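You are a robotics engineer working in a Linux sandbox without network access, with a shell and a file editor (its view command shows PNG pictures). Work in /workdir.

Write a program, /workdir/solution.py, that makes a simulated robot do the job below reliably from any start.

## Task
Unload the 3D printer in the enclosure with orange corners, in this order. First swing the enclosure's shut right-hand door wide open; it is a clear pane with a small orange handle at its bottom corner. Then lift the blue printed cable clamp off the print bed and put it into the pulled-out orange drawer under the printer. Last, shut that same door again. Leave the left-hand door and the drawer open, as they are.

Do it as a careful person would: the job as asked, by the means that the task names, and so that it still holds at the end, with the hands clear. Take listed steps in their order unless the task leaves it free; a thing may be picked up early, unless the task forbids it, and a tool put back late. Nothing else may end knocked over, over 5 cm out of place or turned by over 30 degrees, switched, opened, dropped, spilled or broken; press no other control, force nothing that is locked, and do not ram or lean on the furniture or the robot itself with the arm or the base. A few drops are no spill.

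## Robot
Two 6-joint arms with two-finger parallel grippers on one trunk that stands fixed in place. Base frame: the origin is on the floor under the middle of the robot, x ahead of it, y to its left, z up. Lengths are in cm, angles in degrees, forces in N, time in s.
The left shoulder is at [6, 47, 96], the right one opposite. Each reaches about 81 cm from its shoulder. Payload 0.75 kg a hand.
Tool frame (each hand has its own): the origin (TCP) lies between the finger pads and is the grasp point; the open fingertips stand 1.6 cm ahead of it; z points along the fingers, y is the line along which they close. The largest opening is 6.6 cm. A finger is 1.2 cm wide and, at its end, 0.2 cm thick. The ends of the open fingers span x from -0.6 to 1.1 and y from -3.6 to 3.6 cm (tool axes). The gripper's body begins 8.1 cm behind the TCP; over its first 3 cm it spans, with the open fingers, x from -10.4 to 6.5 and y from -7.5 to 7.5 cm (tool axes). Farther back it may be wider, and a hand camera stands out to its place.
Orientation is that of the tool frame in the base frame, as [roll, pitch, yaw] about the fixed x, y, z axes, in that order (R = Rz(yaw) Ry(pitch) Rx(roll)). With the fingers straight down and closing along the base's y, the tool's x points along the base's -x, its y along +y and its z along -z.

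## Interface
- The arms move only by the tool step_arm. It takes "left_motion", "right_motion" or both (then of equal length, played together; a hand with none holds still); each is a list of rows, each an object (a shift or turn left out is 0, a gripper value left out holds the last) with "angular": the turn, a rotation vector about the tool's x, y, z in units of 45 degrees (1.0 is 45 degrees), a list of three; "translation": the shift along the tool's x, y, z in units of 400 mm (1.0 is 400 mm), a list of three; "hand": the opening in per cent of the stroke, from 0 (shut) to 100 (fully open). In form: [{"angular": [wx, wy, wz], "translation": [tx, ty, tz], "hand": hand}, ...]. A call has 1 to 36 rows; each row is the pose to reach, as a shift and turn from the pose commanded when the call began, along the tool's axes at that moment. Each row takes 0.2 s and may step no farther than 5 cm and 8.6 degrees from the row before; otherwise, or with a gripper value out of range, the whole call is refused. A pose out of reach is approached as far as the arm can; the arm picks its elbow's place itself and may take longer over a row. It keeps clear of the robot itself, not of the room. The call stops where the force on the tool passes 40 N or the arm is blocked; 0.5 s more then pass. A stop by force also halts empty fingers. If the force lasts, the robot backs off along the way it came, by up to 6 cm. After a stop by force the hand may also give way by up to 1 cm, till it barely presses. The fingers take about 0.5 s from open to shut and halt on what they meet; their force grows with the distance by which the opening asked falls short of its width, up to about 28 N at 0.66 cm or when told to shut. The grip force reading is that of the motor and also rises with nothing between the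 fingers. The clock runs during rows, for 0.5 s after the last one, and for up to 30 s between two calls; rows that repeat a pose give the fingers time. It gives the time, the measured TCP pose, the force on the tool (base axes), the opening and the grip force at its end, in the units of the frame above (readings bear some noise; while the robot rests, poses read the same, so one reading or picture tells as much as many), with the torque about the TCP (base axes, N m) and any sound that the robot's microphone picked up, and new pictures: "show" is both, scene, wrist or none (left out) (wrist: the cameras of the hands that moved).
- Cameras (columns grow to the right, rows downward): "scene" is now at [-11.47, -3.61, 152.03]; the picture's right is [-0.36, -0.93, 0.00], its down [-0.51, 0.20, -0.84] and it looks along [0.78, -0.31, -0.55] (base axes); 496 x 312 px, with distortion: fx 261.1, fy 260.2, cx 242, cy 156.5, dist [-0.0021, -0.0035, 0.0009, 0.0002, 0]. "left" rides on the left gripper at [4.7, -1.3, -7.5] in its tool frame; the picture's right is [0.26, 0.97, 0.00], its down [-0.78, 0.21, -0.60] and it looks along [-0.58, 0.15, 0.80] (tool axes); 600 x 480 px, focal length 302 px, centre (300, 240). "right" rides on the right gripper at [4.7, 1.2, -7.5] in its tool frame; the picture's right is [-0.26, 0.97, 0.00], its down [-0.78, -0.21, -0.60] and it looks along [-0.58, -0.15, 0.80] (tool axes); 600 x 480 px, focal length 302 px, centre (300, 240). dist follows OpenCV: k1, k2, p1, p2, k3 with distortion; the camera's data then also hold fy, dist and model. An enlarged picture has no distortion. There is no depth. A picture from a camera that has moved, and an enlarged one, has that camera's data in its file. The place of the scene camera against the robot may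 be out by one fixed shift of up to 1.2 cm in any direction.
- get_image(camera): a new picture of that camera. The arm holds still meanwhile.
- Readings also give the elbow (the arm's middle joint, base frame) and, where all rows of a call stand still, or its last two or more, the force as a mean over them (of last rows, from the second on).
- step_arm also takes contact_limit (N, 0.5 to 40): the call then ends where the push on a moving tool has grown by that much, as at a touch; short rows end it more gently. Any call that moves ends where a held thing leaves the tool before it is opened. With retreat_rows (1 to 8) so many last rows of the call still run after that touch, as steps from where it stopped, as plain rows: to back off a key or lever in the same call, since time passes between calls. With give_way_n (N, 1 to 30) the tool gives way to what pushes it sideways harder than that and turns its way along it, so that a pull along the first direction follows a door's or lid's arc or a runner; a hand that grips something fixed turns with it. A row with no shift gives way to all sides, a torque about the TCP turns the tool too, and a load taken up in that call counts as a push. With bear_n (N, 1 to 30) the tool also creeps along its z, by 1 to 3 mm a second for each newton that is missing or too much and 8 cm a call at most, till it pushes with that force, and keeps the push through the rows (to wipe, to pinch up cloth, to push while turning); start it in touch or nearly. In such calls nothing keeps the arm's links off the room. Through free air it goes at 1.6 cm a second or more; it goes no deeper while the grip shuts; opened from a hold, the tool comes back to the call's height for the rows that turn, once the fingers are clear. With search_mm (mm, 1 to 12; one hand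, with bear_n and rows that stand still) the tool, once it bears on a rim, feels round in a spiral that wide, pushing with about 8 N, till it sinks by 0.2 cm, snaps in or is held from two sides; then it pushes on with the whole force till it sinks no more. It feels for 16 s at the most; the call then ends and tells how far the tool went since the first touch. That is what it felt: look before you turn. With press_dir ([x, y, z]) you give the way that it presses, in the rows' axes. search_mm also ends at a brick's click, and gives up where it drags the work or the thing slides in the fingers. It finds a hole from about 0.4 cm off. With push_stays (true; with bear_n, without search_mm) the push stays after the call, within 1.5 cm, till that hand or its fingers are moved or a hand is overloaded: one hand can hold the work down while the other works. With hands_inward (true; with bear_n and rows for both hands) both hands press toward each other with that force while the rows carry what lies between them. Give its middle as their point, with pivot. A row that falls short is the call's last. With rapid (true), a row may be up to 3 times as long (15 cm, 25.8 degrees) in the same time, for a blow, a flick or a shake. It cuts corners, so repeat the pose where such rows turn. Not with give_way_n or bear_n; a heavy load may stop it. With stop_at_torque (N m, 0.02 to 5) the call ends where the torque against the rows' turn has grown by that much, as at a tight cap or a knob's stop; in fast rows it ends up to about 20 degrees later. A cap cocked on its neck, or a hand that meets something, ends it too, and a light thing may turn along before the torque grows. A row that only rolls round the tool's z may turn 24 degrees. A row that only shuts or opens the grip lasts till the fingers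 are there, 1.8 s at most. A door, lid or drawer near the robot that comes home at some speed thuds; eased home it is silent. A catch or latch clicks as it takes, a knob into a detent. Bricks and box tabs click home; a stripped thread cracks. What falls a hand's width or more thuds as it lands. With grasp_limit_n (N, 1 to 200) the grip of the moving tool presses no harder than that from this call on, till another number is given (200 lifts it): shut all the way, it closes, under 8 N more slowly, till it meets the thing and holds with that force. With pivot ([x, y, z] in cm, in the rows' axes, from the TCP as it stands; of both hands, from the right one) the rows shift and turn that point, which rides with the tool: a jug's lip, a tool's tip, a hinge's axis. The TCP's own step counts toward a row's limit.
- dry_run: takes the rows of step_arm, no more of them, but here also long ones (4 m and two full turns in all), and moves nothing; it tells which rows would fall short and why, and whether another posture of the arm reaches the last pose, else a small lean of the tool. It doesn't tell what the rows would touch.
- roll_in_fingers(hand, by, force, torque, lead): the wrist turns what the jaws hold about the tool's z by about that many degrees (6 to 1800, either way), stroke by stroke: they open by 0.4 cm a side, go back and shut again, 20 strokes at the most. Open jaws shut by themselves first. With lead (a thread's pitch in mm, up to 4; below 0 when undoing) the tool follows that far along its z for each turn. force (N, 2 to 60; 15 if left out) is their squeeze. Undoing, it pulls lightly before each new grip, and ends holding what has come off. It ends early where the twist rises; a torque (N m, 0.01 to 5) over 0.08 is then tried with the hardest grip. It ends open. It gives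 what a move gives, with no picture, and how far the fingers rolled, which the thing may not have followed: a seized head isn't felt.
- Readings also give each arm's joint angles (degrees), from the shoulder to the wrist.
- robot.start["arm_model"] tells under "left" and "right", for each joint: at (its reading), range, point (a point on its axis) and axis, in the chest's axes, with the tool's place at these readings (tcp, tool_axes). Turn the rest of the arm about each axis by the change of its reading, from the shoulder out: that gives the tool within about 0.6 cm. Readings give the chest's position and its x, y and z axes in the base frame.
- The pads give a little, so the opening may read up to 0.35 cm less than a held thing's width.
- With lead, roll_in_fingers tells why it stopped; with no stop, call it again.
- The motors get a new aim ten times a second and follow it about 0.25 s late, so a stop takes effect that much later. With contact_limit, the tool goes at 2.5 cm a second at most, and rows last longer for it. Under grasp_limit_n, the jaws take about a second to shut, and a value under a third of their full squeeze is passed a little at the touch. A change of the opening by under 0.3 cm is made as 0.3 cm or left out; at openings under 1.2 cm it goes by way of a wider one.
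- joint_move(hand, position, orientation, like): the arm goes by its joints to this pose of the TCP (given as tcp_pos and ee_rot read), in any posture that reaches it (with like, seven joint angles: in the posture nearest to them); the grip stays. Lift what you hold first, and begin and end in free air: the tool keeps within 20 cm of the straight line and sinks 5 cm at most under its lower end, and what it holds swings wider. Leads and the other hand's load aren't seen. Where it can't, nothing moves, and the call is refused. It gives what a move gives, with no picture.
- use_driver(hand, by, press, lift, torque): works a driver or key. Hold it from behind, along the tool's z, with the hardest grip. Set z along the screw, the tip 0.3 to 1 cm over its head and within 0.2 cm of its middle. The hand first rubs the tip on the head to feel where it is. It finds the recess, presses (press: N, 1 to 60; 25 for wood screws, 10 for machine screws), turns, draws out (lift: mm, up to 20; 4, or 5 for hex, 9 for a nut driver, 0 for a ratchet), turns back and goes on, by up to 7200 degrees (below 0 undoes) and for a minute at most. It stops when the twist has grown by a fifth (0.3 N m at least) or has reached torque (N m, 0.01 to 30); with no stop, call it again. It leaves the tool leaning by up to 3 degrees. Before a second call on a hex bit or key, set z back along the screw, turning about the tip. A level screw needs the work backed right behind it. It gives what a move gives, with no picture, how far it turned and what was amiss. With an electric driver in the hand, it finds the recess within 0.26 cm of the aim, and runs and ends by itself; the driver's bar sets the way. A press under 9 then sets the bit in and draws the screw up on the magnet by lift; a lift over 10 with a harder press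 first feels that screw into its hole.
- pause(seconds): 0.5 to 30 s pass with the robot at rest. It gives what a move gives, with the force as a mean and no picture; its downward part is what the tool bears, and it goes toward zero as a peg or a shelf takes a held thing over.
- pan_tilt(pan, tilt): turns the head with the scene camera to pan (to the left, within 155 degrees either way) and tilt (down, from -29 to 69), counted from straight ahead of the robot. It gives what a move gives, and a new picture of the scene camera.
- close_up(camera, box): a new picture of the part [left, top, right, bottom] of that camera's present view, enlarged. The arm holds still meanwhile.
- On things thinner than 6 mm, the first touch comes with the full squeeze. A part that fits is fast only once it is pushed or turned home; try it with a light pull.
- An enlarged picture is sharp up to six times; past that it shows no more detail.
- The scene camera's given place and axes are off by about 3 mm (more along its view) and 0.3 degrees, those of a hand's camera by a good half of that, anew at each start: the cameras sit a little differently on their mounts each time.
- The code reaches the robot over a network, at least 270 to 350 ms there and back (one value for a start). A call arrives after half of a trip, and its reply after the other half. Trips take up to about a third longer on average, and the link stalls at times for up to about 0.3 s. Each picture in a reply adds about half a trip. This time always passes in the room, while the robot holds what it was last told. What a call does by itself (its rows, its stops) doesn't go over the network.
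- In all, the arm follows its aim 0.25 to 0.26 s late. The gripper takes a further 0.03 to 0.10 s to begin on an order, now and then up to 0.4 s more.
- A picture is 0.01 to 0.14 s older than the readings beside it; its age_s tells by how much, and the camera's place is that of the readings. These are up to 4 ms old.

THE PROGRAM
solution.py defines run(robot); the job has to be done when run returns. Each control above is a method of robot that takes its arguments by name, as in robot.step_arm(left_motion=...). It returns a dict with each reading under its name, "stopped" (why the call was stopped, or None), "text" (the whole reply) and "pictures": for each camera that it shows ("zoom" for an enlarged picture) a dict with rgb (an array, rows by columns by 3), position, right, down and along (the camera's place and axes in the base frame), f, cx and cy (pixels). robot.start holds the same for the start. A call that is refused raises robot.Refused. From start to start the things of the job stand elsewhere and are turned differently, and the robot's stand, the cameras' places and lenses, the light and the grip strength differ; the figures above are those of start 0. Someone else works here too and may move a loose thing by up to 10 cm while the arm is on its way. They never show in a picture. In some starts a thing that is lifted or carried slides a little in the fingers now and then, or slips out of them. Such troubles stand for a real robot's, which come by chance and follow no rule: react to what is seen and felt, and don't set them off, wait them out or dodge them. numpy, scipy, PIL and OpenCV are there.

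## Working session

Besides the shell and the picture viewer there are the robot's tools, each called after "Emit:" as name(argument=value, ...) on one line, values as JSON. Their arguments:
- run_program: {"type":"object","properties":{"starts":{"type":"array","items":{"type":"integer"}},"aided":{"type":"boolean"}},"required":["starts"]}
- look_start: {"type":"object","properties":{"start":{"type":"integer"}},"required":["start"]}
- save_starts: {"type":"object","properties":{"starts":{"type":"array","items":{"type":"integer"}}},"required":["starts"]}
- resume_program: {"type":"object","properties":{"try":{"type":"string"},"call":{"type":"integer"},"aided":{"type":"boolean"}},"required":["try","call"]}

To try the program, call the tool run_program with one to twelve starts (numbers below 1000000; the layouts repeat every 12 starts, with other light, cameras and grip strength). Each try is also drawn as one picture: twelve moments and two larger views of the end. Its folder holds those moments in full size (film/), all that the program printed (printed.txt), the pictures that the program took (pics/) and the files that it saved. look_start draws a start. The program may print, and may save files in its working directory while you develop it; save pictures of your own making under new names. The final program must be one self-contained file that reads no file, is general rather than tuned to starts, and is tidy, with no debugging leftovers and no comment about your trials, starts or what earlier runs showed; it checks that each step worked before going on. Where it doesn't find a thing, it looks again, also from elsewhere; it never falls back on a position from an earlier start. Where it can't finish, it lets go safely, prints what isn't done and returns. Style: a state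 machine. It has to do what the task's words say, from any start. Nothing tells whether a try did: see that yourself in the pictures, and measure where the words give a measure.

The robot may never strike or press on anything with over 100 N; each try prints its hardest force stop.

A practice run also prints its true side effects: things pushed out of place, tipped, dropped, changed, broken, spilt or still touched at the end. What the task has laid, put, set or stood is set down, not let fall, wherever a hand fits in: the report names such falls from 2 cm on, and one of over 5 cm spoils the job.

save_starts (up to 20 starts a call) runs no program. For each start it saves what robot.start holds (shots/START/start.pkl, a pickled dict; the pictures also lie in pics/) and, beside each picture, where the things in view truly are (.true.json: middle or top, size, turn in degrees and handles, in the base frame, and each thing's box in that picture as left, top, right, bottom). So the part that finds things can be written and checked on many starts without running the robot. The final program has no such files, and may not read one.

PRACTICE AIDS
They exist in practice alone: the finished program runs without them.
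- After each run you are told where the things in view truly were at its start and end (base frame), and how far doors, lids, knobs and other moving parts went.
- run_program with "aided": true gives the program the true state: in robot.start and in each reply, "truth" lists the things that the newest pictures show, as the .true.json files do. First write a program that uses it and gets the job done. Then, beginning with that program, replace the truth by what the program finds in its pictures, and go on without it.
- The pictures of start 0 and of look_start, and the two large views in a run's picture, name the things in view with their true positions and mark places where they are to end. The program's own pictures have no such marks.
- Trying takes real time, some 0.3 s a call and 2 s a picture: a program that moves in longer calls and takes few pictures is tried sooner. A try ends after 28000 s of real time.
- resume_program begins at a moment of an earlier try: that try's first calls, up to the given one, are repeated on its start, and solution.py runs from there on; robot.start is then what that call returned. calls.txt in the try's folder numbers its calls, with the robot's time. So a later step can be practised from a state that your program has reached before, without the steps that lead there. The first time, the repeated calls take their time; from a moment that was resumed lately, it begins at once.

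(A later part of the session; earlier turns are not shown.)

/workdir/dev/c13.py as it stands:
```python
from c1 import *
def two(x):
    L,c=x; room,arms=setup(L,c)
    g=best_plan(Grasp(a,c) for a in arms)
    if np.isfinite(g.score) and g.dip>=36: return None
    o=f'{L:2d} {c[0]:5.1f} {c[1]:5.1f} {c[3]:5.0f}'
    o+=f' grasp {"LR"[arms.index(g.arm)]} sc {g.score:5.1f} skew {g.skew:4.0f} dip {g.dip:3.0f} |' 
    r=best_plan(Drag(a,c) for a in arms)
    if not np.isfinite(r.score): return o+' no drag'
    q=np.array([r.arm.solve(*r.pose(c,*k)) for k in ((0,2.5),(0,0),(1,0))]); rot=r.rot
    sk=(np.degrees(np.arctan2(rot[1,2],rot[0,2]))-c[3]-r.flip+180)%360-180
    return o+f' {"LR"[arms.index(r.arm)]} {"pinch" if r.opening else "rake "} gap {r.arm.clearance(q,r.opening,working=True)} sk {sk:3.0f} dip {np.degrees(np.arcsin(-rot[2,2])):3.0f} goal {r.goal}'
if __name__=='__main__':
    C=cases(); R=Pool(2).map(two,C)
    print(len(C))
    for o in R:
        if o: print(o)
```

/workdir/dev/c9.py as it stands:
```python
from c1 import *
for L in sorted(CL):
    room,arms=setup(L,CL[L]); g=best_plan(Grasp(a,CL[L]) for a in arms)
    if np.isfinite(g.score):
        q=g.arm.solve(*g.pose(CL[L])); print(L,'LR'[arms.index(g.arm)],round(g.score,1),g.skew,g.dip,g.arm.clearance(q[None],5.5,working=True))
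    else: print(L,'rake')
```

```bash
cd /workdir/dev; echo $PYTHONPATH; python c9.py; time python c13.py
```

```text
0 L 1.5 0.0 42.0 [1.9]
1 L 1.8 0.0 56.0 [1.8]
2 L 0.8 16.0 34.0 [1.9]
3 R 1.4 -12.0 54.0 [1.8]
4 L 1.1 16.0 64.0 [1.7]
5 L 0.6 28.0 42.0 [1.8]
6 R 1.3 0.0 36.0 [1.9]
7 L 0.0 44.0 38.0 [1.8]
8 R -0.0 48.0 40.0 [1.8]
9 L 1.8 0.0 56.0 [1.8]
10 L 1.8 0.0 56.0 [1.8]
11 R 1.3 4.0 42.0 [1.9]
288
 0  14.2  21.8   -13 grasp L sc  -inf skew  -48 dip  20 | L pinch gap [1.2 1.  1.1] sk  -8 dip  26 goal [ 7.3 26.8]
 0  11.6  18.0   -13 grasp L sc   0.7 skew   -4 dip  20 | R pinch gap [4.9 2.8 2.3] sk  28 dip  24 goal [ 7.  12.9]
 0  17.0  25.2   -12 grasp L sc  -inf skew  -48 dip  20 | L pinch gap [0.2 0.1 0.9] sk   0 dip  24 goal [ 9.8 29. ]
 0  16.7  21.7   -16 grasp L sc  -inf skew  -48 dip  20 | no drag
 0  14.4  28.8   -17 grasp L sc  -0.5 skew   12 dip  32 | L pinch gap [1.2 1.1 2.8] sk  16 dip  30 goal [ 7.1 29. ]
 0  12.0  16.4   -13 grasp R sc   0.4 skew   24 dip  26 | R pinch gap [4.4 2.7 2.1] sk  20 dip  22 goal [ 7.  11.4]
 0  16.6  28.2   -10 grasp L sc  -inf skew  -48 dip  20 | L pinch gap [0.4 0.5 2.3] sk   8 dip  26 goal [ 9.2 29. ]
 0  13.5  18.9   -17 grasp R sc  -1.3 skew   48 dip  30 | R rake  gap [4.2 2.1 2.1] sk  48 dip  26 goal [ 7.  13.8]
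 0  16.5  24.1   -20 grasp L sc  -inf skew  -48 dip  20 | L pinch gap [0.2 0.1 0.5] sk   4 dip  24 goal [ 9.4 28.7]
 0  11.5  18.8   -17 grasp L sc   1.0 skew    0 dip  22 | L pinch gap [2.1 2.1 1.9] sk  -8 dip  26 goal [ 7.  24.1]
 0  12.6  29.3   -16 grasp L sc   0.5 skew   16 dip  32 | L pinch gap [2.1 2.1 2.8] sk  20 dip  32 goal [ 7. 29.]
 0  14.6  18.4   -11 grasp R sc  -1.7 skew   36 dip  26 | R rake  gap [3.9 2.3 1.5] sk  40 dip  26 goal [ 7.7 13.4]
 0   9.2  18.5   -21 grasp L sc   1.1 skew    0 dip  30 | L pinch gap [2.5 2.7 1.8] sk  -4 dip  32 goal [ 7.  23.9]
 0  16.9  27.1   -18 grasp L sc  -inf skew  -48 dip  20 | L pinch gap [0.4 0.1 2. ] sk  12 dip  24 goal [ 9.6 29. ]
 0  12.9  28.2   -19 grasp L sc   0.4 skew   16 dip  34 | L pinch gap [1.8 1.8 2.8] sk  16 dip  30 goal [ 7. 29.]
 0  13.0  16.6   -27 grasp R sc  -0.7 skew   48 dip  30 | R rake  gap [4.1 2.2 2. ] sk  56 dip  28 goal [ 7.  11.7]
 0   9.9  15.1   -16 grasp L sc   0.6 skew   -8 dip  20 | R pinch gap [5.3 2.8 1.9] sk  16 dip  26 goal [ 7.  10.1]
 0   9.8  18.1   -16 grasp L sc   1.0 skew    0 dip  24 | L pinch gap [2.2 2.4 2.2] sk  -8 dip  30 goal [ 7.  23.5]
 2   8.1  20.1   -26 grasp L sc   1.1 skew    4 dip  34 | L pinch gap [2.  1.8 2.1] sk  16 dip  30 goal [ 7.  25.8]
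 2  15.0  29.4   -16 grasp L sc  -inf skew  -48 dip  20 | L pinch gap [0.2 0.1 2.3] sk  20 dip  24 goal [ 7.9 29. ]
 2  17.5  29.2   -15 grasp L sc  -inf skew  -48 dip  20 | no drag
 2  17.3  29.8   -20 grasp L sc  -inf skew  -48 dip  20 | no drag
 2  15.5  23.9   -23 grasp L sc  -inf skew  -48 dip  20 | R rake  gap [2.3 1.  1.5] sk  52 dip  22 goal [ 9.1 18.3]
 2  16.3  26.2   -22 grasp L sc  -inf skew  -48 dip  20 | no drag
 2  10.9  24.3   -17 grasp L sc   0.6 skew    8 dip  22 | L pinch gap [2.1 1.8 1.9] sk  12 dip  24 goal [ 7. 29.]
 2  14.8  28.1   -11 grasp L sc  -inf skew  -48 dip  20 | L pinch gap [0.4 0.2 2.3] sk  12 dip  24 goal [ 7.7 29. ]
 2  10.5  22.7   -21 grasp L sc   0.6 skew    4 dip  20 | L pinch gap [2.2 1.8 1.9] sk  12 dip  22 goal [ 7.  28.1]
 2  12.4  20.4   -18 grasp R sc   0.2 skew   32 dip  28 | R pinch gap [3.6 2.2 2.8] sk  28 dip  24 goal [ 7.  14.9]
 2  11.7  19.6   -15 grasp R sc   0.4 skew   24 dip  30 | R pinch gap [4.4 2.8 2.8] sk  28 dip  32 goal [ 7. 14.]
 2  12.7  20.1   -15 grasp R sc   0.3 skew   28 dip  28 | R pinch gap [3.9 2.4 2.8] sk  28 dip  26 goal [ 7.  14.7]
 2  16.6  26.2   -11 grasp L sc  -inf skew  -48 dip  20 | no drag
 2  13.7  27.3   -15 grasp L sc  -inf skew  -48 dip  20 | L pinch gap [0.8 0.7 2.4] sk  12 dip  22 goal [ 7. 29.]
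 2  16.2  26.1   -17 grasp L sc  -inf skew  -48 dip  20 | no drag
 2  13.6  27.2   -13 grasp L sc  -0.6 skew    8 dip  26 | L pinch gap [1.3 0.9 2.7] sk  12 dip  22 goal [ 7. 29.]
 2  13.0  29.1   -23 grasp L sc  -0.9 skew   24 dip  26 | L pinch gap [1.2 1.1 2.8] sk  28 dip  24 goal [ 7. 29.]
 2  16.9  27.5   -24 grasp L sc  -inf skew  -48 dip  20 | no drag
 2  13.6  28.1   -22 grasp L sc  -inf skew  -48 dip  20 | L pinch gap [1.  0.8 2.8] sk  24 dip  24 goal [ 7. 29.]
 2   9.2  19.8   -14 grasp L sc   0.7 skew   -4 dip  22 | R pinch gap [5.1 2.8 2.8] sk  28 dip  36 goal [ 7.  14.1]
 2  10.5  22.7   -18 grasp L sc   0.7 skew    4 dip  22 | L pinch gap [2.4 2.  1.9] sk   8 dip  20 goal [ 7.  28.1]
 3  15.3  21.6    48 grasp R sc  -0.9 skew  -16 dip  32 | R pinch gap [1.7 1.7 2.3] sk -28 dip  30 goal [ 8.7 16.1]
 3   9.2  23.5    58 grasp R sc   1.1 skew   -4 dip  34 | R pinch gap [2.7 2.8 2.8] sk -24 dip  40 goal [ 7.  17.6]
 3   8.3   9.2    50 grasp L sc  -inf skew  -48 dip  20 | R rake  gap [2.  2.  3.3] sk -72 dip  44 goal [ 7. 10.]
 3  13.6  19.4    40 grasp R sc   1.0 skew   -8 dip  34 | R pinch gap [2.1 2.2 2.8] sk -20 dip  36 goal [ 7. 14.]
 3  19.2  12.9    44 grasp L sc  -inf skew  -48 dip  20 | R pinch gap [1.  0.6 0.6] sk -28 dip  30 goal [12.1 10. ]
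 3  10.9   9.0    49 grasp L sc  -inf skew  -48 dip  20 | R rake  gap [2.1 2.1 3.3] sk -72 dip  36 goal [ 7. 10.]
 3  13.3  23.1    51 grasp R sc   0.4 skew  -20 dip  32 | R pinch gap [2.3 2.3 2.8] sk -24 dip  30 goal [ 7.  17.4]
 3  12.7  20.2    53 grasp R sc   0.8 skew  -16 dip  34 | R pinch gap [2.2 2.3 2.8] sk -28 dip  36 goal [ 7.  14.7]
 5   8.1  20.3   -55 grasp L sc   0.1 skew   36 dip  32 | R rake  gap [3.4 3.3 3.3] sk  88 dip  40 goal [ 7.  14.5]
 5   8.7  29.9   -49 grasp L sc  -0.5 skew   48 dip  20 | L rake  gap [1.9 1.8 2.1] sk  56 dip  32 goal [ 7. 29.]
 5  11.1  21.0   -29 grasp L sc  -0.0 skew    8 dip  26 | R rake  gap [2.5 2.6 3.3] sk  64 dip  36 goal [ 7.  15.4]
 5  10.6  21.2   -40 grasp L sc  -0.2 skew   20 dip  28 | L pinch gap [2.1 1.7 2.2] sk  28 dip  18 goal [ 7.  26.6]
 5  10.6  18.2   -32 grasp R sc   0.1 skew   36 dip  30 | R pinch gap [3.7 2.7 2.8] sk  28 dip  16 goal [ 7.  12.7]
 5  14.9  20.9   -34 grasp L sc  -inf skew  -48 dip  20 | R rake  gap [1.8 1.8 3.3] sk  64 dip  26 goal [ 8.4 15.5]
 5  10.4  21.9   -40 grasp L sc   0.1 skew   24 dip  22 | L pinch gap [2.5 2.  1.9] sk  28 dip  18 goal [ 7.  27.4]
 5  10.3  24.1   -32 grasp L sc   0.3 skew   20 dip  20 | L pinch gap [2.1 1.8 1.9] sk  28 dip  26 goal [ 7. 29.]
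 5   8.5  19.9   -43 grasp L sc   0.5 skew   20 dip  30 | L pinch gap [2.7 2.4 1.8] sk  28 dip  24 goal [ 7.  25.6]
 5  10.4  24.0   -35 grasp L sc   0.2 skew   24 dip  20 | L pinch gap [2.5 2.3 1.9] sk  28 dip  20 goal [ 7. 29.]
 5  15.8  24.4   -36 grasp L sc  -inf skew  -48 dip  20 | no drag
 5  12.0  25.1   -36 grasp L sc  -0.5 skew   28 dip  22 | L pinch gap [1.6 1.6 2.1] sk  28 dip  14 goal [ 7. 29.]
 5   9.9  23.7   -36 grasp L sc   0.3 skew   24 dip  24 | L pinch gap [2.7 2.6 1.8] sk  28 dip  20 goal [ 7. 29.]
 5   8.7  19.6   -37 grasp L sc   0.6 skew   16 dip  28 | L pinch gap [2.2 1.9 2.1] sk  24 dip  26 goal [ 7.  25.3]
 5  12.7  24.6   -48 grasp L sc  -1.5 skew   40 dip  24 | L rake  gap [1.3 0.9 2.4] sk  44 dip  20 goal [ 7. 29.]
 5  14.8  29.5   -45 grasp L sc  -inf skew  -48 dip  20 | L rake  gap [0.4 0.2 2.6] sk  52 dip  18 goal [ 7.7 29. ]
 5   8.6  22.5   -29 grasp L sc   0.8 skew   12 dip  32 | L pinch gap [1.9 1.8 1.9] sk  24 dip  32 goal [ 7. 28.]
 5  12.2  22.9   -39 grasp L sc  -0.7 skew   24 dip  20 | R rake  gap [2.4 2.4 3.3] sk  76 dip  28 goal [ 7.  17.2]
 5  10.5  21.2   -40 grasp L sc  -0.1 skew   20 dip  28 | L pinch gap [2.1 1.7 2.2] sk  28 dip  18 goal [ 7.  26.7]
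 5   9.4  22.1   -42 grasp L sc   0.2 skew   28 dip  26 | L pinch gap [2.8 2.4 1.7] sk  28 dip  14 goal [ 7.  27.5]
 5  11.7  27.6   -31 grasp L sc  -0.5 skew   28 dip  20 | L pinch gap [1.8 1.7 2.7] sk  28 dip  14 goal [ 7. 29.]
 5  10.2  21.5   -36 grasp L sc   0.1 skew   20 dip  22 | L pinch gap [2.2 1.9 1.9] sk  24 dip  22 goal [ 7. 27.]
 6  12.4  25.2    27 grasp L sc   0.6 skew   -8 dip  32 | L pinch gap [2.  1.9 2.3] sk -12 dip  30 goal [ 7. 29.]
 6  19.4  16.4    18 grasp L sc  -inf skew  -48 dip  20 | no drag
 6  19.5  13.8    25 grasp L sc  -inf skew  -48 dip  20 | no drag
 6  12.6  23.3    35 grasp L sc   0.4 skew  -24 dip  30 | L pinch gap [1.9 1.9 2.8] sk -28 dip  30 goal [ 7.  28.1]
 6  14.5  21.4    25 grasp L sc  -0.2 skew  -20 dip  30 | L pinch gap [1.6 1.6 2.8] sk -24 dip  26 goal [ 7.5 26.2]
 6  15.0  13.7    28 grasp R sc   0.4 skew   -8 dip  34 | R pinch gap [2.2 1.1 0.9] sk -24 dip  24 goal [ 8.3 10. ]
 6  15.6  19.6    30 grasp L sc  -1.3 skew  -32 dip  30 | L pinch gap [1.7 1.1 2. ] sk -28 dip  26 goal [ 8.7 24.5]
 6  15.2  22.7    17 grasp L sc  -0.4 skew  -12 dip  30 | L pinch gap [1.3 1.2 2.2] sk  -8 dip  26 goal [ 8.1 27.4]
 6  18.1  11.2    30 grasp L sc  -inf skew  -48 dip  20 | R pinch gap [0.8 0.9 1. ] sk -24 dip  28 goal [11.2 10. ]
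 6  18.2  15.5    20 grasp L sc  -inf skew  -48 dip  20 | no drag
 6  11.9  23.6    24 grasp L sc   0.9 skew   -8 dip  30 | L pinch gap [1.9 1.9 2.2] sk -12 dip  34 goal [ 7.  28.4]
 6  15.6  16.2    29 grasp R sc  -0.4 skew    0 dip  32 | L rake  gap [1.3 1.2 2. ] sk -40 dip  24 goal [ 8.9 21.4]
 6  15.4  15.2    13 grasp R sc  -0.2 skew    8 dip  32 | L pinch gap [1.8 1.4 1.8] sk -24 dip  26 goal [ 8.8 20.4]
 6  20.0  16.9    22 grasp L sc  -inf skew  -48 dip  20 | no drag
 6  17.7  20.7    24 grasp L sc  -inf skew  -48 dip  20 | L pinch gap [0.6 0.4 1.1] sk -24 dip  26 goal [10.6 25.4]
 7  18.9  19.6   117 grasp L sc  -inf skew  -48 dip  20 | L rake  gap [2.2 1.7 2. ] sk  68 dip  32 goal [11.5 24. ]
 7  17.1  20.6   116 grasp L sc  -inf skew  -48 dip  20 | L rake  gap [1.8 1.8 2.9] sk  72 dip  34 goal [ 9.8 24.9]
 7  19.4  18.7   113 grasp L sc  -inf skew  -48 dip  20 | L rake  gap [2.1 1.7 1.9] sk  68 dip  32 goal [12.1 23.1]
 8   9.7  28.9   151 grasp R sc   0.0 skew   40 dip  32 | R rake  gap [4.4 3.3 2.8] sk  64 dip  42 goal [ 7.  22.7]
 8  22.2  20.1   152 grasp R sc  -1.5 skew   44 dip  34 | R rake  gap [1.4 1.4 1.2] sk  40 dip  28 goal [15.2 15.2]
 8  16.0  29.4   148 grasp L sc  -inf skew  -48 dip  20 | R rake  gap [2.8 1.7 1.7] sk  72 dip  32 goal [ 9.9 23.5]
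 8   7.3  28.0   149 grasp R sc   0.2 skew   36 dip  34 | R rake  gap [4.5 3.3 2. ] sk  68 dip  48 goal [ 7.  21.7]
 8  18.5  29.0   146 grasp L sc  -inf skew  -48 dip  20 | R rake  gap [2.6 1.7 1.4] sk  68 dip  26 goal [12.2 23.3]
 8   9.4  28.9   148 grasp R sc  -0.0 skew   40 dip  28 | R rake  gap [3.6 3.3 1.9] sk  76 dip  44 goal [ 7.  22.7]
 8  20.3  26.1   152 grasp L sc  -inf skew  -48 dip  20 | R rake  gap [2.4 1.7 1.5] sk  52 dip  26 goal [13.7 20.7]
 8  23.9  25.4   147 grasp L sc  -inf skew  -48 dip  20 | R rake  gap [1.7 0.2 0.2] sk  56 dip  18 goal [17.2 20.2]
 8  21.7  27.4   149 grasp L sc  -inf skew  -48 dip  20 | R rake  gap [2.  1.  0.8] sk  60 dip  22 goal [15.1 21.9]
11  21.4  25.2     0 grasp R sc  -1.4 skew   28 dip  34 | R pinch gap [1.5 0.9 0.9] sk  24 dip  28 goal [14.7 19.9]
11  18.7  29.0    -0 grasp L sc  -inf skew  -48 dip  20 | R rake  gap [2.2 1.3 1.2] sk  36 dip  30 goal [12.4 23.3]
real	0m15.540s
user	0m25.839s
sys	0m1.602s
```

```bash
cd /workdir; grep -v '^ *[0-9]*   [lr] p=' runs/056_start329/log.txt | grep -E '==|grasp|drag|seat|sticks|PRINT|clamp ' | cut -c1-210
```

```text
    0 == SURVEY 
   12   door 0.0  TRUE clamp [ 6.5 26.   7.5] yaw -37 tilt 0 door 0.0
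   12 == PULL_DOOR  TRUE clamp [ 6.5 26.   7.5] yaw -37 tilt 0 door 0.0
   63   door 58.7  TRUE clamp [ 6.5 26.   7.5] yaw -37 tilt 0 door 59.4
   63 == WIDEN_DOOR  TRUE clamp [ 6.5 26.   7.5] yaw -37 tilt 0 door 59.4
  106   door 127.6  TRUE clamp [ 6.5 26.   7.5] yaw -37 tilt 0 door 127.8
  106 == FIND_CLAMP  TRUE clamp [ 6.5 26.   7.5] yaw -37 tilt 0 door 127.8
  106   clamp [  6.13  26.19   6.5  140.  ] -> [  6.43  26.05   6.5  141.82] overlap 0.85 -> 0.93  TRUE clamp [ 6.5 26.   7.5] yaw -37 tilt 0 door 127.8
  106 == PICK_CLAMP  TRUE clamp [ 6.5 26.   7.5] yaw -37 tilt 0 door 127.8
  106 == DRAG_CLAMP  TRUE clamp [ 6.5 26.   7.5] yaw -37 tilt 0 door 127.8
  106   drag left score 3.1 opening 4.4 [ 7. 29.] [ 0.94 -0.17 -0.31] roll 0 cpu 0.1
  106   drag right score 2.9 opening 0.0 [ 7.   19.85] [ 0.77  0.44 -0.47] roll 0 cpu 0.1
  126   clamp [  6.43  26.05   6.5  141.82] -> [  6.72  26.38   6.35 139.88] overlap 0.77 -> 0.93  TRUE clamp [ 6.5 26.   7.5] yaw -37 tilt 0 door 127.8
  138 == FIND_CLAMP  TRUE clamp [ 8.8 27.4  7.5] yaw -36 tilt 0 door 127.8
  153   clamp [  8.54  27.61   6.5  140.  ] -> [  8.83  27.52   6.5  142.51] overlap 0.85 -> 0.92  TRUE clamp [ 8.8 27.4  7.5] yaw -36 tilt 0 door 127.8
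  153 == PICK_CLAMP  TRUE clamp [ 8.8 27.4  7.5] yaw -36 tilt 0 door 127.8
  153   grasp left score 0.2 skew 36 dip 32
  153   grasp right score -inf skew -48 dip 20
  171   clamp [  8.83  27.52   6.5  142.51] -> [  8.89  27.41   6.71 142.42] overlap 0.10 -> 0.12  TRUE clamp [13.  22.6  7.5] yaw -37 tilt 0 door 127.8
  171 PRINT Setback in PICK_CLAMP: the clamp is no longer where it was
  171 == RECOVER  TRUE clamp [13.  22.6  7.5] yaw -37 tilt 0 door 127.8
  171   door 127.6  TRUE clamp [13.  22.6  7.5] yaw -37 tilt 0 door 127.8
  189   door 127.6  TRUE clamp [13.  22.6  7.5] yaw -37 tilt 0 door 127.8
  189 == FIND_CLAMP  TRUE clamp [13.  22.6  7.5] yaw -37 tilt 0 door 127.8
  189   clamp [ 12.7   22.79   6.5  140.  ] -> [ 13.01  22.64   6.5  142.16] overlap 0.84 -> 0.92  TRUE clamp [13.  22.6  7.5] yaw -37 tilt 0 door 127.8
  189 == PICK_CLAMP  TRUE clamp [13.  22.6  7.5] yaw -37 tilt 0 door 127.8
  189   grasp left score -1.2 skew 24 dip 22
  189   grasp right score -inf skew -48 dip 20
  204   clamp [ 13.01  22.64   6.5  142.16] -> [ 13.29  22.83   6.56 140.96] overlap 0.77 -> 0.90  TRUE clamp [13.  22.6  7.5] yaw -37 tilt 0 door 127.8
  206   clamp [ 13.29  22.83   6.56 140.96] -> [ 13.18  22.86   6.63 141.08] overlap 0.85 -> 0.85  TRUE clamp [13.  22.6  7.5] yaw -37 tilt 0 door 127.8
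  216 == FIND_CLAMP  TRUE clamp [13.1 23.   7.5] yaw -18 tilt 0 door 127.8
  227   clamp [ 12.64  23.17   6.5  160.  ] -> [ 13.11  23.03   6.5  160.03] overlap 0.78 -> 0.87  TRUE clamp [13.1 23.   7.5] yaw -18 tilt 0 door 127.8
  227 == PICK_CLAMP  TRUE clamp [13.1 23.   7.5] yaw -18 tilt 0 door 127.8
  227   grasp left score -0.5 skew 4 dip 24
  227   grasp right score -1.2 skew 48 dip 30
  243   clamp [ 13.11  23.03   6.5  160.03] -> [ 13.13  23.22   6.7  159.78] overlap 0.66 -> 0.76  TRUE clamp [13.1 23.   7.5] yaw -18 tilt 0 door 127.8
  246   clamp [ 13.13  23.22   6.7  159.78] -> [ 13.39  23.24   6.64 159.28] overlap 0.76 -> 0.76  TRUE clamp [13.1 23.   7.5] yaw -18 tilt 0 door 127.8
  251 == LIFT_CLAMP  TRUE clamp [13.2 23.1  7.5] yaw -20 tilt 0 door 127.8
  251   sticks False 0.18 0.18 0.17 0.17 0.16 51
  254 PRINT Setback in LIFT_CLAMP: the left arm stopped in row 7 (left hand): the held thing left the tool; the commanded pose is now the measured one
  254 == RECOVER  TRUE clamp [11.9 23.9  7.5] yaw -15 tilt 0 door 127.8
  260   door 127.6  TRUE clamp [11.9 23.9  7.5] yaw -15 tilt 0 door 127.8
  275   door 127.6  TRUE clamp [11.9 23.9  7.5] yaw -15 tilt 0 door 127.8
  275 == FIND_CLAMP  TRUE clamp [11.9 23.9  7.5] yaw -15 tilt 0 door 127.8
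  275   clamp [ 11.48  24.09   6.5  160.  ] -> [ 11.87  23.97   6.5  162.89] overlap 0.77 -> 0.87  TRUE clamp [11.9 23.9  7.5] yaw -15 tilt 0 door 127.8
  275 == PICK_CLAMP  TRUE clamp [11.9 23.9  7.5] yaw -15 tilt 0 door 127.8
  275   grasp left score 0.3 skew 4 dip 20
  275   grasp right score -0.5 skew 36 dip 22
  293   clamp [ 11.87  23.97   6.5  162.89] -> [ 11.85  24.23   6.57 162.7 ] overlap 0.67 -> 0.78  TRUE clamp [11.9 23.9  7.5] yaw -15 tilt 0 door 127.8
  296   clamp [ 11.85  24.23   6.57 162.7 ] -> [ 12.04  24.1    6.52 163.38] overlap 0.39 -> 0.41  TRUE clamp [11.9 23.9  7.5] yaw -15 tilt 0 door 127.8
  300 == LIFT_CLAMP  TRUE clamp [12.  24.2  7.5] yaw -16 tilt 0 door 127.8
  300   sticks False 0.14 0.12 0.10 0.08 0.06 65
  304 PRINT Setback in LIFT_CLAMP: the left arm stopped in row 8 (left hand): the held thing left the tool; the commanded pose is now the measured one
  304 == RECOVER  TRUE clamp [ 9.9 24.5  7.5] yaw -11 tilt 0 door 127.8
  305   door 127.6  TRUE clamp [ 9.9 24.5  7.5] yaw -11 tilt 0 door 127.8
  320   door 127.6  TRUE clamp [ 9.9 24.5  7.5] yaw -11 tilt 0 door 127.8
  320 == FIND_CLAMP  TRUE clamp [ 9.9 24.5  7.5] yaw -11 tilt 0 door 127.8
  320   clamp [  9.44  24.6    6.5  170.  ] -> [  9.85  24.53   6.5  168.31] overlap 0.79 -> 0.88  TRUE clamp [ 9.9 24.5  7.5] yaw -11 tilt 0 door 127.8
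  320 == PICK_CLAMP  TRUE clamp [ 9.9 24.5  7.5] yaw -11 tilt 0 door 127.8
  320   grasp left score 1.1 skew 0 dip 28
  320   grasp right score 0.2 skew 28 dip 22
  341   clamp [  9.85  24.53   6.5  168.31] -> [  9.76  24.63   6.75 168.57] overlap 0.69 -> 0.75  TRUE clamp [ 9.9 24.5  7.5] yaw -11 tilt 0 door 127.8
  343   clamp [  9.76  24.63   6.75 168.57] -> [  9.46  24.74   6.82 168.25] overlap 0.72 -> 0.76  TRUE clamp [ 9.9 24.5  7.5] yaw -11 tilt 0 door 127.8
  347 == LIFT_CLAMP  TRUE clamp [10.  24.5  7.5] yaw -12 tilt 0 door 127.8
  347   sticks False 0.25 0.24 0.22 0.22 0.22 79
  350   seat 80 81 iou 0.26 area 2308 5382  TRUE clamp [ 7.5 25.   9.5] yaw -11 tilt 34 door 127.8
  350 PRINT The clamp has slid in the fingers; it is set down to be taken afresh.
  357 == FIND_CLAMP  TRUE clamp [ 9.8 24.4  7.5] yaw -12 tilt 0 door 127.8
  371   clamp [  9.28  24.5    6.5  170.  ] -> [  9.8  24.4   6.5 168. ] overlap 0.76 -> 0.88  TRUE clamp [ 9.8 24.4  7.5] yaw -12 tilt 0 door 127.8
  371 == PICK_CLAMP  TRUE clamp [ 9.8 24.4  7.5] yaw -12 tilt 0 door 127.8
  371   grasp left score 1.1 skew 0 dip 28
  371   grasp right score 0.2 skew 28 dip 24
  386   clamp [  9.8  24.4   6.5 168. ] -> [  9.97  24.47   6.6  167.42] overlap 0.68 -> 0.75  TRUE clamp [ 9.8 24.4  7.5] yaw -12 tilt 0 door 127.8
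  391   clamp [  9.97  24.47   6.6  167.42] -> [ 10.01  24.46   6.56 167.26] overlap 0.75 -> 0.77  TRUE clamp [ 9.8 24.4  7.5] yaw -12 tilt 0 door 127.8
  395 == LIFT_CLAMP  TRUE clamp [ 9.8 24.2  7.5] yaw -10 tilt 0 door 127.8
  395   sticks False 0.42 0.39 0.36 0.33 0.32 91
  398   seat 92 93 iou 0.74 area 3093 3088  TRUE clamp [ 8.6 24.7 11.6] yaw -10 tilt 0 door 127.8
  398 == STOW_CLAMP  TRUE clamp [ 8.6 24.7 11.6] yaw -10 tilt 0 door 127.8
  414 == FIND_CLAMP  TRUE clamp [-6.2 12.6 -9. ] yaw -64 tilt 0 door 127.8
  426   clamp [ -6.2   12.58  -9.9  120.  ] -> [ -6.38  12.57  -9.9  115.1 ] overlap 0.74 -> 0.75  TRUE clamp [-6.2 12.6 -9. ] yaw -64 tilt 0 door 127.8
  426 == SWING_BACK  TRUE clamp [-6.2 12.6 -9. ] yaw -64 tilt 0 door 127.8
  463   door 58.3  TRUE clamp [-6.2 12.6 -9. ] yaw -64 tilt 0 door 58.8
  463 == PRESS_HOME  TRUE clamp [-6.2 12.6 -9. ] yaw -64 tilt 0 door 58.8
  507   door 0.0  TRUE clamp [-6.2 12.6 -9. ] yaw -64 tilt 0 door -0.0
  507 PRINT Done: the clamp is in the drawer and the door is shut.
```

```bash
cd /workdir; awk '$1>=227 && $1<=398' runs/056_start329/log.txt | grep -vE 'fit |setting|sightings|route|place' | cut -c1-190
```

```text
  227   l p=[-29.13  66.8   19.58] miss=[-0.08  0.14  0.4 ] e=114 up=0 trim=[ 0.05 -0.03  0.17] F=[ 7. -2.  9.] w=6.59 
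  227   clamp [ 12.64  23.17   6.5  160.  ] -> [ 13.11  23.03   6.5  160.03] overlap 0.78 -> 0.87  TRUE clamp [13.1 23.   7.5] yaw -18 tilt 0 door 127.8
  227 == PICK_CLAMP  TRUE clamp [13.1 23.   7.5] yaw -18 tilt 0 door 127.8
  227   grasp left score -0.5 skew 4 dip 24
  227   grasp right score -1.2 skew 48 dip 30
  232   grip 5.3 -> 5.29 
  243   l p=[ 8.28 24.29 11.41] miss=[ 0.04 -0.24 -0.77] e=67 up=1 trim=[0.02 0.21 0.93] F=[ 1. -3.  5.] w=5.29 
  243   clamp [ 13.11  23.03   6.5  160.03] -> [ 13.13  23.22   6.7  159.78] overlap 0.66 -> 0.76  TRUE clamp [13.1 23.   7.5] yaw -18 tilt 0 door 127.8
  246   l p=[ 9.68 24.52 10.52] miss=[0.2  0.12 0.35] e=65 up=1 trim=[-0.18  0.08  0.59] F=[-13.  13.  -0.] w=5.29 
  246   clamp [ 13.13  23.22   6.7  159.78] -> [ 13.39  23.24   6.64 159.28] overlap 0.76 -> 0.76  TRUE clamp [13.1 23.   7.5] yaw -18 tilt 0 door 127.8
  248   l p=[10.53 24.05  8.75] miss=[-0.2  -0.09  0.45] e=64 up=1 trim=[-0.18  0.08  0.59] F=[-13.  12.   3.] w=5.29 T
  250   l p=[10.53 24.13  8.21] miss=[-0.21 -0.02  0.37] e=65 up=1 trim=[-0.18  0.08  0.59] F=[ 1. -3.  6.] w=5.29 T
  251   grip 0 -> 2.42 
  251 == LIFT_CLAMP  TRUE clamp [13.2 23.1  7.5] yaw -20 tilt 0 door 127.8
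  251   sticks False 0.18 0.18 0.17 0.17 0.16 51
  254 STOP stopped in row 7 (left hand): the held thing left the tool; the commanded pose is now the measured one
  254   l p=[ 8.8  24.67 11.34] miss=[ 0.26 -0.14 -0.98] e=67 up=0 trim=[0. 0. 0.] F=[-7.  9. -3.] w=0.0 
  254 PRINT Setback in LIFT_CLAMP: the left arm stopped in row 7 (left hand): the held thing left the tool; the commanded pose is now the measured one
  254 == RECOVER  TRUE clamp [11.9 23.9  7.5] yaw -15 tilt 0 door 127.8
  256   grip 1.5 -> 1.49 
  260   l p=[ 5.42 25.67 13.74] miss=[ 0.07 -0.02 -0.33] e=75 up=0 trim=[0. 0. 0.] F=[ 16. -17.   0.] w=1.49 T MOVED orange enclosure left door 104.8 -> 105.4
  260   door 127.6  TRUE clamp [11.9 23.9  7.5] yaw -15 tilt 0 door 127.8
  275   l p=[-29.08  66.59  18.68] miss=[-0.03 -0.07 -0.51] e=116 up=0 trim=[0.03 0.07 0.51] F=[7. 1. 8.] w=1.49 
  275   door 127.6  TRUE clamp [11.9 23.9  7.5] yaw -15 tilt 0 door 127.8
  275 == FIND_CLAMP  TRUE clamp [11.9 23.9  7.5] yaw -15 tilt 0 door 127.8
  275   clamp [ 11.48  24.09   6.5  160.  ] -> [ 11.87  23.97   6.5  162.89] overlap 0.77 -> 0.87  TRUE clamp [11.9 23.9  7.5] yaw -15 tilt 0 door 127.8
  275 == PICK_CLAMP  TRUE clamp [11.9 23.9  7.5] yaw -15 tilt 0 door 127.8
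  275   grasp left score 0.3 skew 4 dip 20
  275   grasp right score -0.5 skew 36 dip 22
  282   grip 5.3 -> 5.29 
  293   l p=[ 6.64 25.07 12.17] miss=[-0.19 -0.18  0.23] e=74 up=1 trim=[0.22 0.24 0.29] F=[ 2. -5.  5.] w=5.29 
  293   clamp [ 11.87  23.97   6.5  162.89] -> [ 11.85  24.23   6.57 162.7 ] overlap 0.67 -> 0.78  TRUE clamp [11.9 23.9  7.5] yaw -15 tilt 0 door 127.8
  296   l p=[ 8.37 25.39  9.75] miss=[ 0.29  0.16 -0.14] e=73 up=1 trim=[-0.07  0.08  0.43] F=[-14.  14.  -0.] w=5.29 
  296   clamp [ 11.85  24.23   6.57 162.7 ] -> [ 12.04  24.1    6.52 163.38] overlap 0.39 -> 0.41  TRUE clamp [11.9 23.9  7.5] yaw -15 tilt 0 door 127.8
  298   l p=[ 9.26 24.93  8.03] miss=[-0.03  0.11 -0.07] e=71 up=1 trim=[-0.07  0.08  0.43] F=[-14.  16.   0.] w=5.29 T
  300   grip 0 -> 2.39 
  300 == LIFT_CLAMP  TRUE clamp [12.  24.2  7.5] yaw -16 tilt 0 door 127.8
  300   sticks False 0.14 0.12 0.10 0.08 0.06 65
  304 STOP stopped in row 8 (left hand): the held thing left the tool; the commanded pose is now the measured one
  304   l p=[ 6.99 25.39 11.92] miss=[ 0.    0.05 -0.04] e=74 up=0 trim=[0. 0. 0.] F=[-1.  1. -1.] w=0.0 
  304 PRINT Setback in LIFT_CLAMP: the left arm stopped in row 8 (left hand): the held thing left the tool; the commanded pose is now the measured one
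  304 == RECOVER  TRUE clamp [ 9.9 24.5  7.5] yaw -11 tilt 0 door 127.8
  305   grip 1.5 -> 1.49 
  305   door 127.6  TRUE clamp [ 9.9 24.5  7.5] yaw -11 tilt 0 door 127.8
  320   l p=[-28.94  66.65  18.98] miss=[ 0.12 -0.01 -0.2 ] e=115 up=0 trim=[-0.11  0.02  0.2 ] F=[ 7. -3.  9.] w=1.49 
  320   door 127.6  TRUE clamp [ 9.9 24.5  7.5] yaw -11 tilt 0 door 127.8
  320 == FIND_CLAMP  TRUE clamp [ 9.9 24.5  7.5] yaw -11 tilt 0 door 127.8
  320   clamp [  9.44  24.6    6.5  170.  ] -> [  9.85  24.53   6.5  168.31] overlap 0.79 -> 0.88  TRUE clamp [ 9.9 24.5  7.5] yaw -11 tilt 0 door 127.8
  320 == PICK_CLAMP  TRUE clamp [ 9.9 24.5  7.5] yaw -11 tilt 0 door 127.8
  320   grasp left score 1.1 skew 0 dip 28
  320   grasp right score 0.2 skew 28 dip 22
  327   grip 5.0 -> 5.0 
  341   l p=[ 4.69 25.43 12.44] miss=[-0.3  -0.1   0.05] e=72 up=1 trim=[0.19 0.12 0.15] F=[ 0. -2.  5.] w=5.0 
  341   clamp [  9.85  24.53   6.5  168.31] -> [  9.76  24.63   6.75 168.57] overlap 0.69 -> 0.75  TRUE clamp [ 9.9 24.5  7.5] yaw -11 tilt 0 door 127.8
  343   l p=[ 6.35 25.55 10.19] miss=[ 0.27  0.18 -0.16] e=71 up=1 trim=[-0.09 -0.06  0.32] F=[-14.  15.  -2.] w=5.0 
  343   clamp [  9.76  24.63   6.75 168.57] -> [  9.46  24.74   6.82 168.25] overlap 0.72 -> 0.76  TRUE clamp [ 9.9 24.5  7.5] yaw -11 tilt 0 door 127.8
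  345   l p=[ 6.75 25.34  8.54] miss=[-0.    0.03  0.  ] e=71 up=1 trim=[-0.09 -0.06  0.32] F=[ 2. -5.  5.] w=5.0 T
  347   grip 0 -> 2.39 
  347 == LIFT_CLAMP  TRUE clamp [10.  24.5  7.5] yaw -12 tilt 0 door 127.8
  347   sticks False 0.25 0.24 0.22 0.22 0.22 79
  350   l p=[ 5.27 25.59 12.69] miss=[-0.15  0.   -0.03] e=70 up=0 trim=[ 0.06 -0.06  0.34] F=[-1.  2. -9.] w=2.39 
  350   seat 80 81 iou 0.26 area 2308 5382  TRUE clamp [ 7.5 25.   9.5] yaw -11 tilt 34 door 127.8
  350 PRINT The clamp has slid in the fingers; it is set down to be taken afresh.
  352   l p=[ 6.77 25.12  9.28] miss=[ 0.02 -0.19  0.74] e=71 up=1 trim=[ 0.06 -0.06  0.34] F=[ 3. -6. 10.] w=2.39 T
  354   grip 5.0 -> 5.0 
  357   l p=[ 4.72 25.7  12.57] miss=[ 0.12 -0.06 -0.14] e=72 up=0 trim=[-0.05 -0.02  0.38] F=[ 12. -14.  -0.] w=5.0 
  357 == FIND_CLAMP  TRUE clamp [ 9.8 24.4  7.5] yaw -12 tilt 0 door 127.8
  371   l p=[-29.13  66.61  19.43] miss=[-0.08 -0.05  0.25] e=115 up=0 trim=[0.03 0.04 0.13] F=[ 7. -3.  9.] w=5.0 
  371   clamp [  9.28  24.5    6.5  170.  ] -> [  9.8  24.4   6.5 168. ] overlap 0.76 -> 0.88  TRUE clamp [ 9.8 24.4  7.5] yaw -12 tilt 0 door 127.8
  371 == PICK_CLAMP  TRUE clamp [ 9.8 24.4  7.5] yaw -12 tilt 0 door 127.8
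  371   grasp left score 1.1 skew 0 dip 28
  371   grasp right score 0.2 skew 28 dip 24
  371   grip 5.0 -> 5.0 
  386   l p=[ 4.87 25.29 12.9 ] miss=[-0.06 -0.14  0.5 ] e=72 up=0 trim=[ 0.06  0.1  -0.39] F=[ 13. -18.   1.] w=5.0 
  386   clamp [  9.8  24.4   6.5 168. ] -> [  9.97  24.47   6.6  167.42] overlap 0.68 -> 0.75  TRUE clamp [ 9.8 24.4  7.5] yaw -12 tilt 0 door 127.8
  388   l p=[ 6.37 25.23  9.52] miss=[ 0.07 -0.05 -0.68] e=72 up=1 trim=[-0.01  0.16  0.29] F=[-8.  8.  1.] w=5.0 
  390   l p=[ 6.43 25.41  9.72] miss=[ 0.13  0.12 -0.48] e=71 up=0 trim=[-0.08  0.06  0.43] F=[-1.  1. -8.] w=5.0 
  391   l p=[ 6.37 25.42 10.3 ] miss=[0.07 0.14 0.1 ] e=71 up=0 trim=[-0.15 -0.01  0.31] F=[ 15. -15.  -1.] w=5.0 
  391   clamp [  9.97  24.47   6.6  167.42] -> [ 10.01  24.46   6.56 167.26] overlap 0.75 -> 0.77  TRUE clamp [ 9.8 24.4  7.5] yaw -12 tilt 0 door 127.8
  394   l p=[ 7.29 24.9   8.18] miss=[-0.02 -0.16 -0.1 ] e=70 up=1 trim=[-0.15 -0.01  0.31] F=[-12.  14.   1.] w=5.0 T
  395   grip 0 -> 2.39 
  395 == LIFT_CLAMP  TRUE clamp [ 9.8 24.2  7.5] yaw -10 tilt 0 door 127.8
  395   sticks False 0.42 0.39 0.36 0.33 0.32 91
  398   l p=[ 6.1  25.33 12.34] miss=[ 0.07 -0.03 -0.11] e=69 up=0 trim=[-0.21  0.01  0.34] F=[-0.  1. -8.] w=2.39 
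  398   seat 92 93 iou 0.74 area 3093 3088  TRUE clamp [ 8.6 24.7 11.6] yaw -10 tilt 0 door 127.8
  398 == STOW_CLAMP  TRUE clamp [ 8.6 24.7 11.6] yaw -10 tilt 0 door 127.8
```

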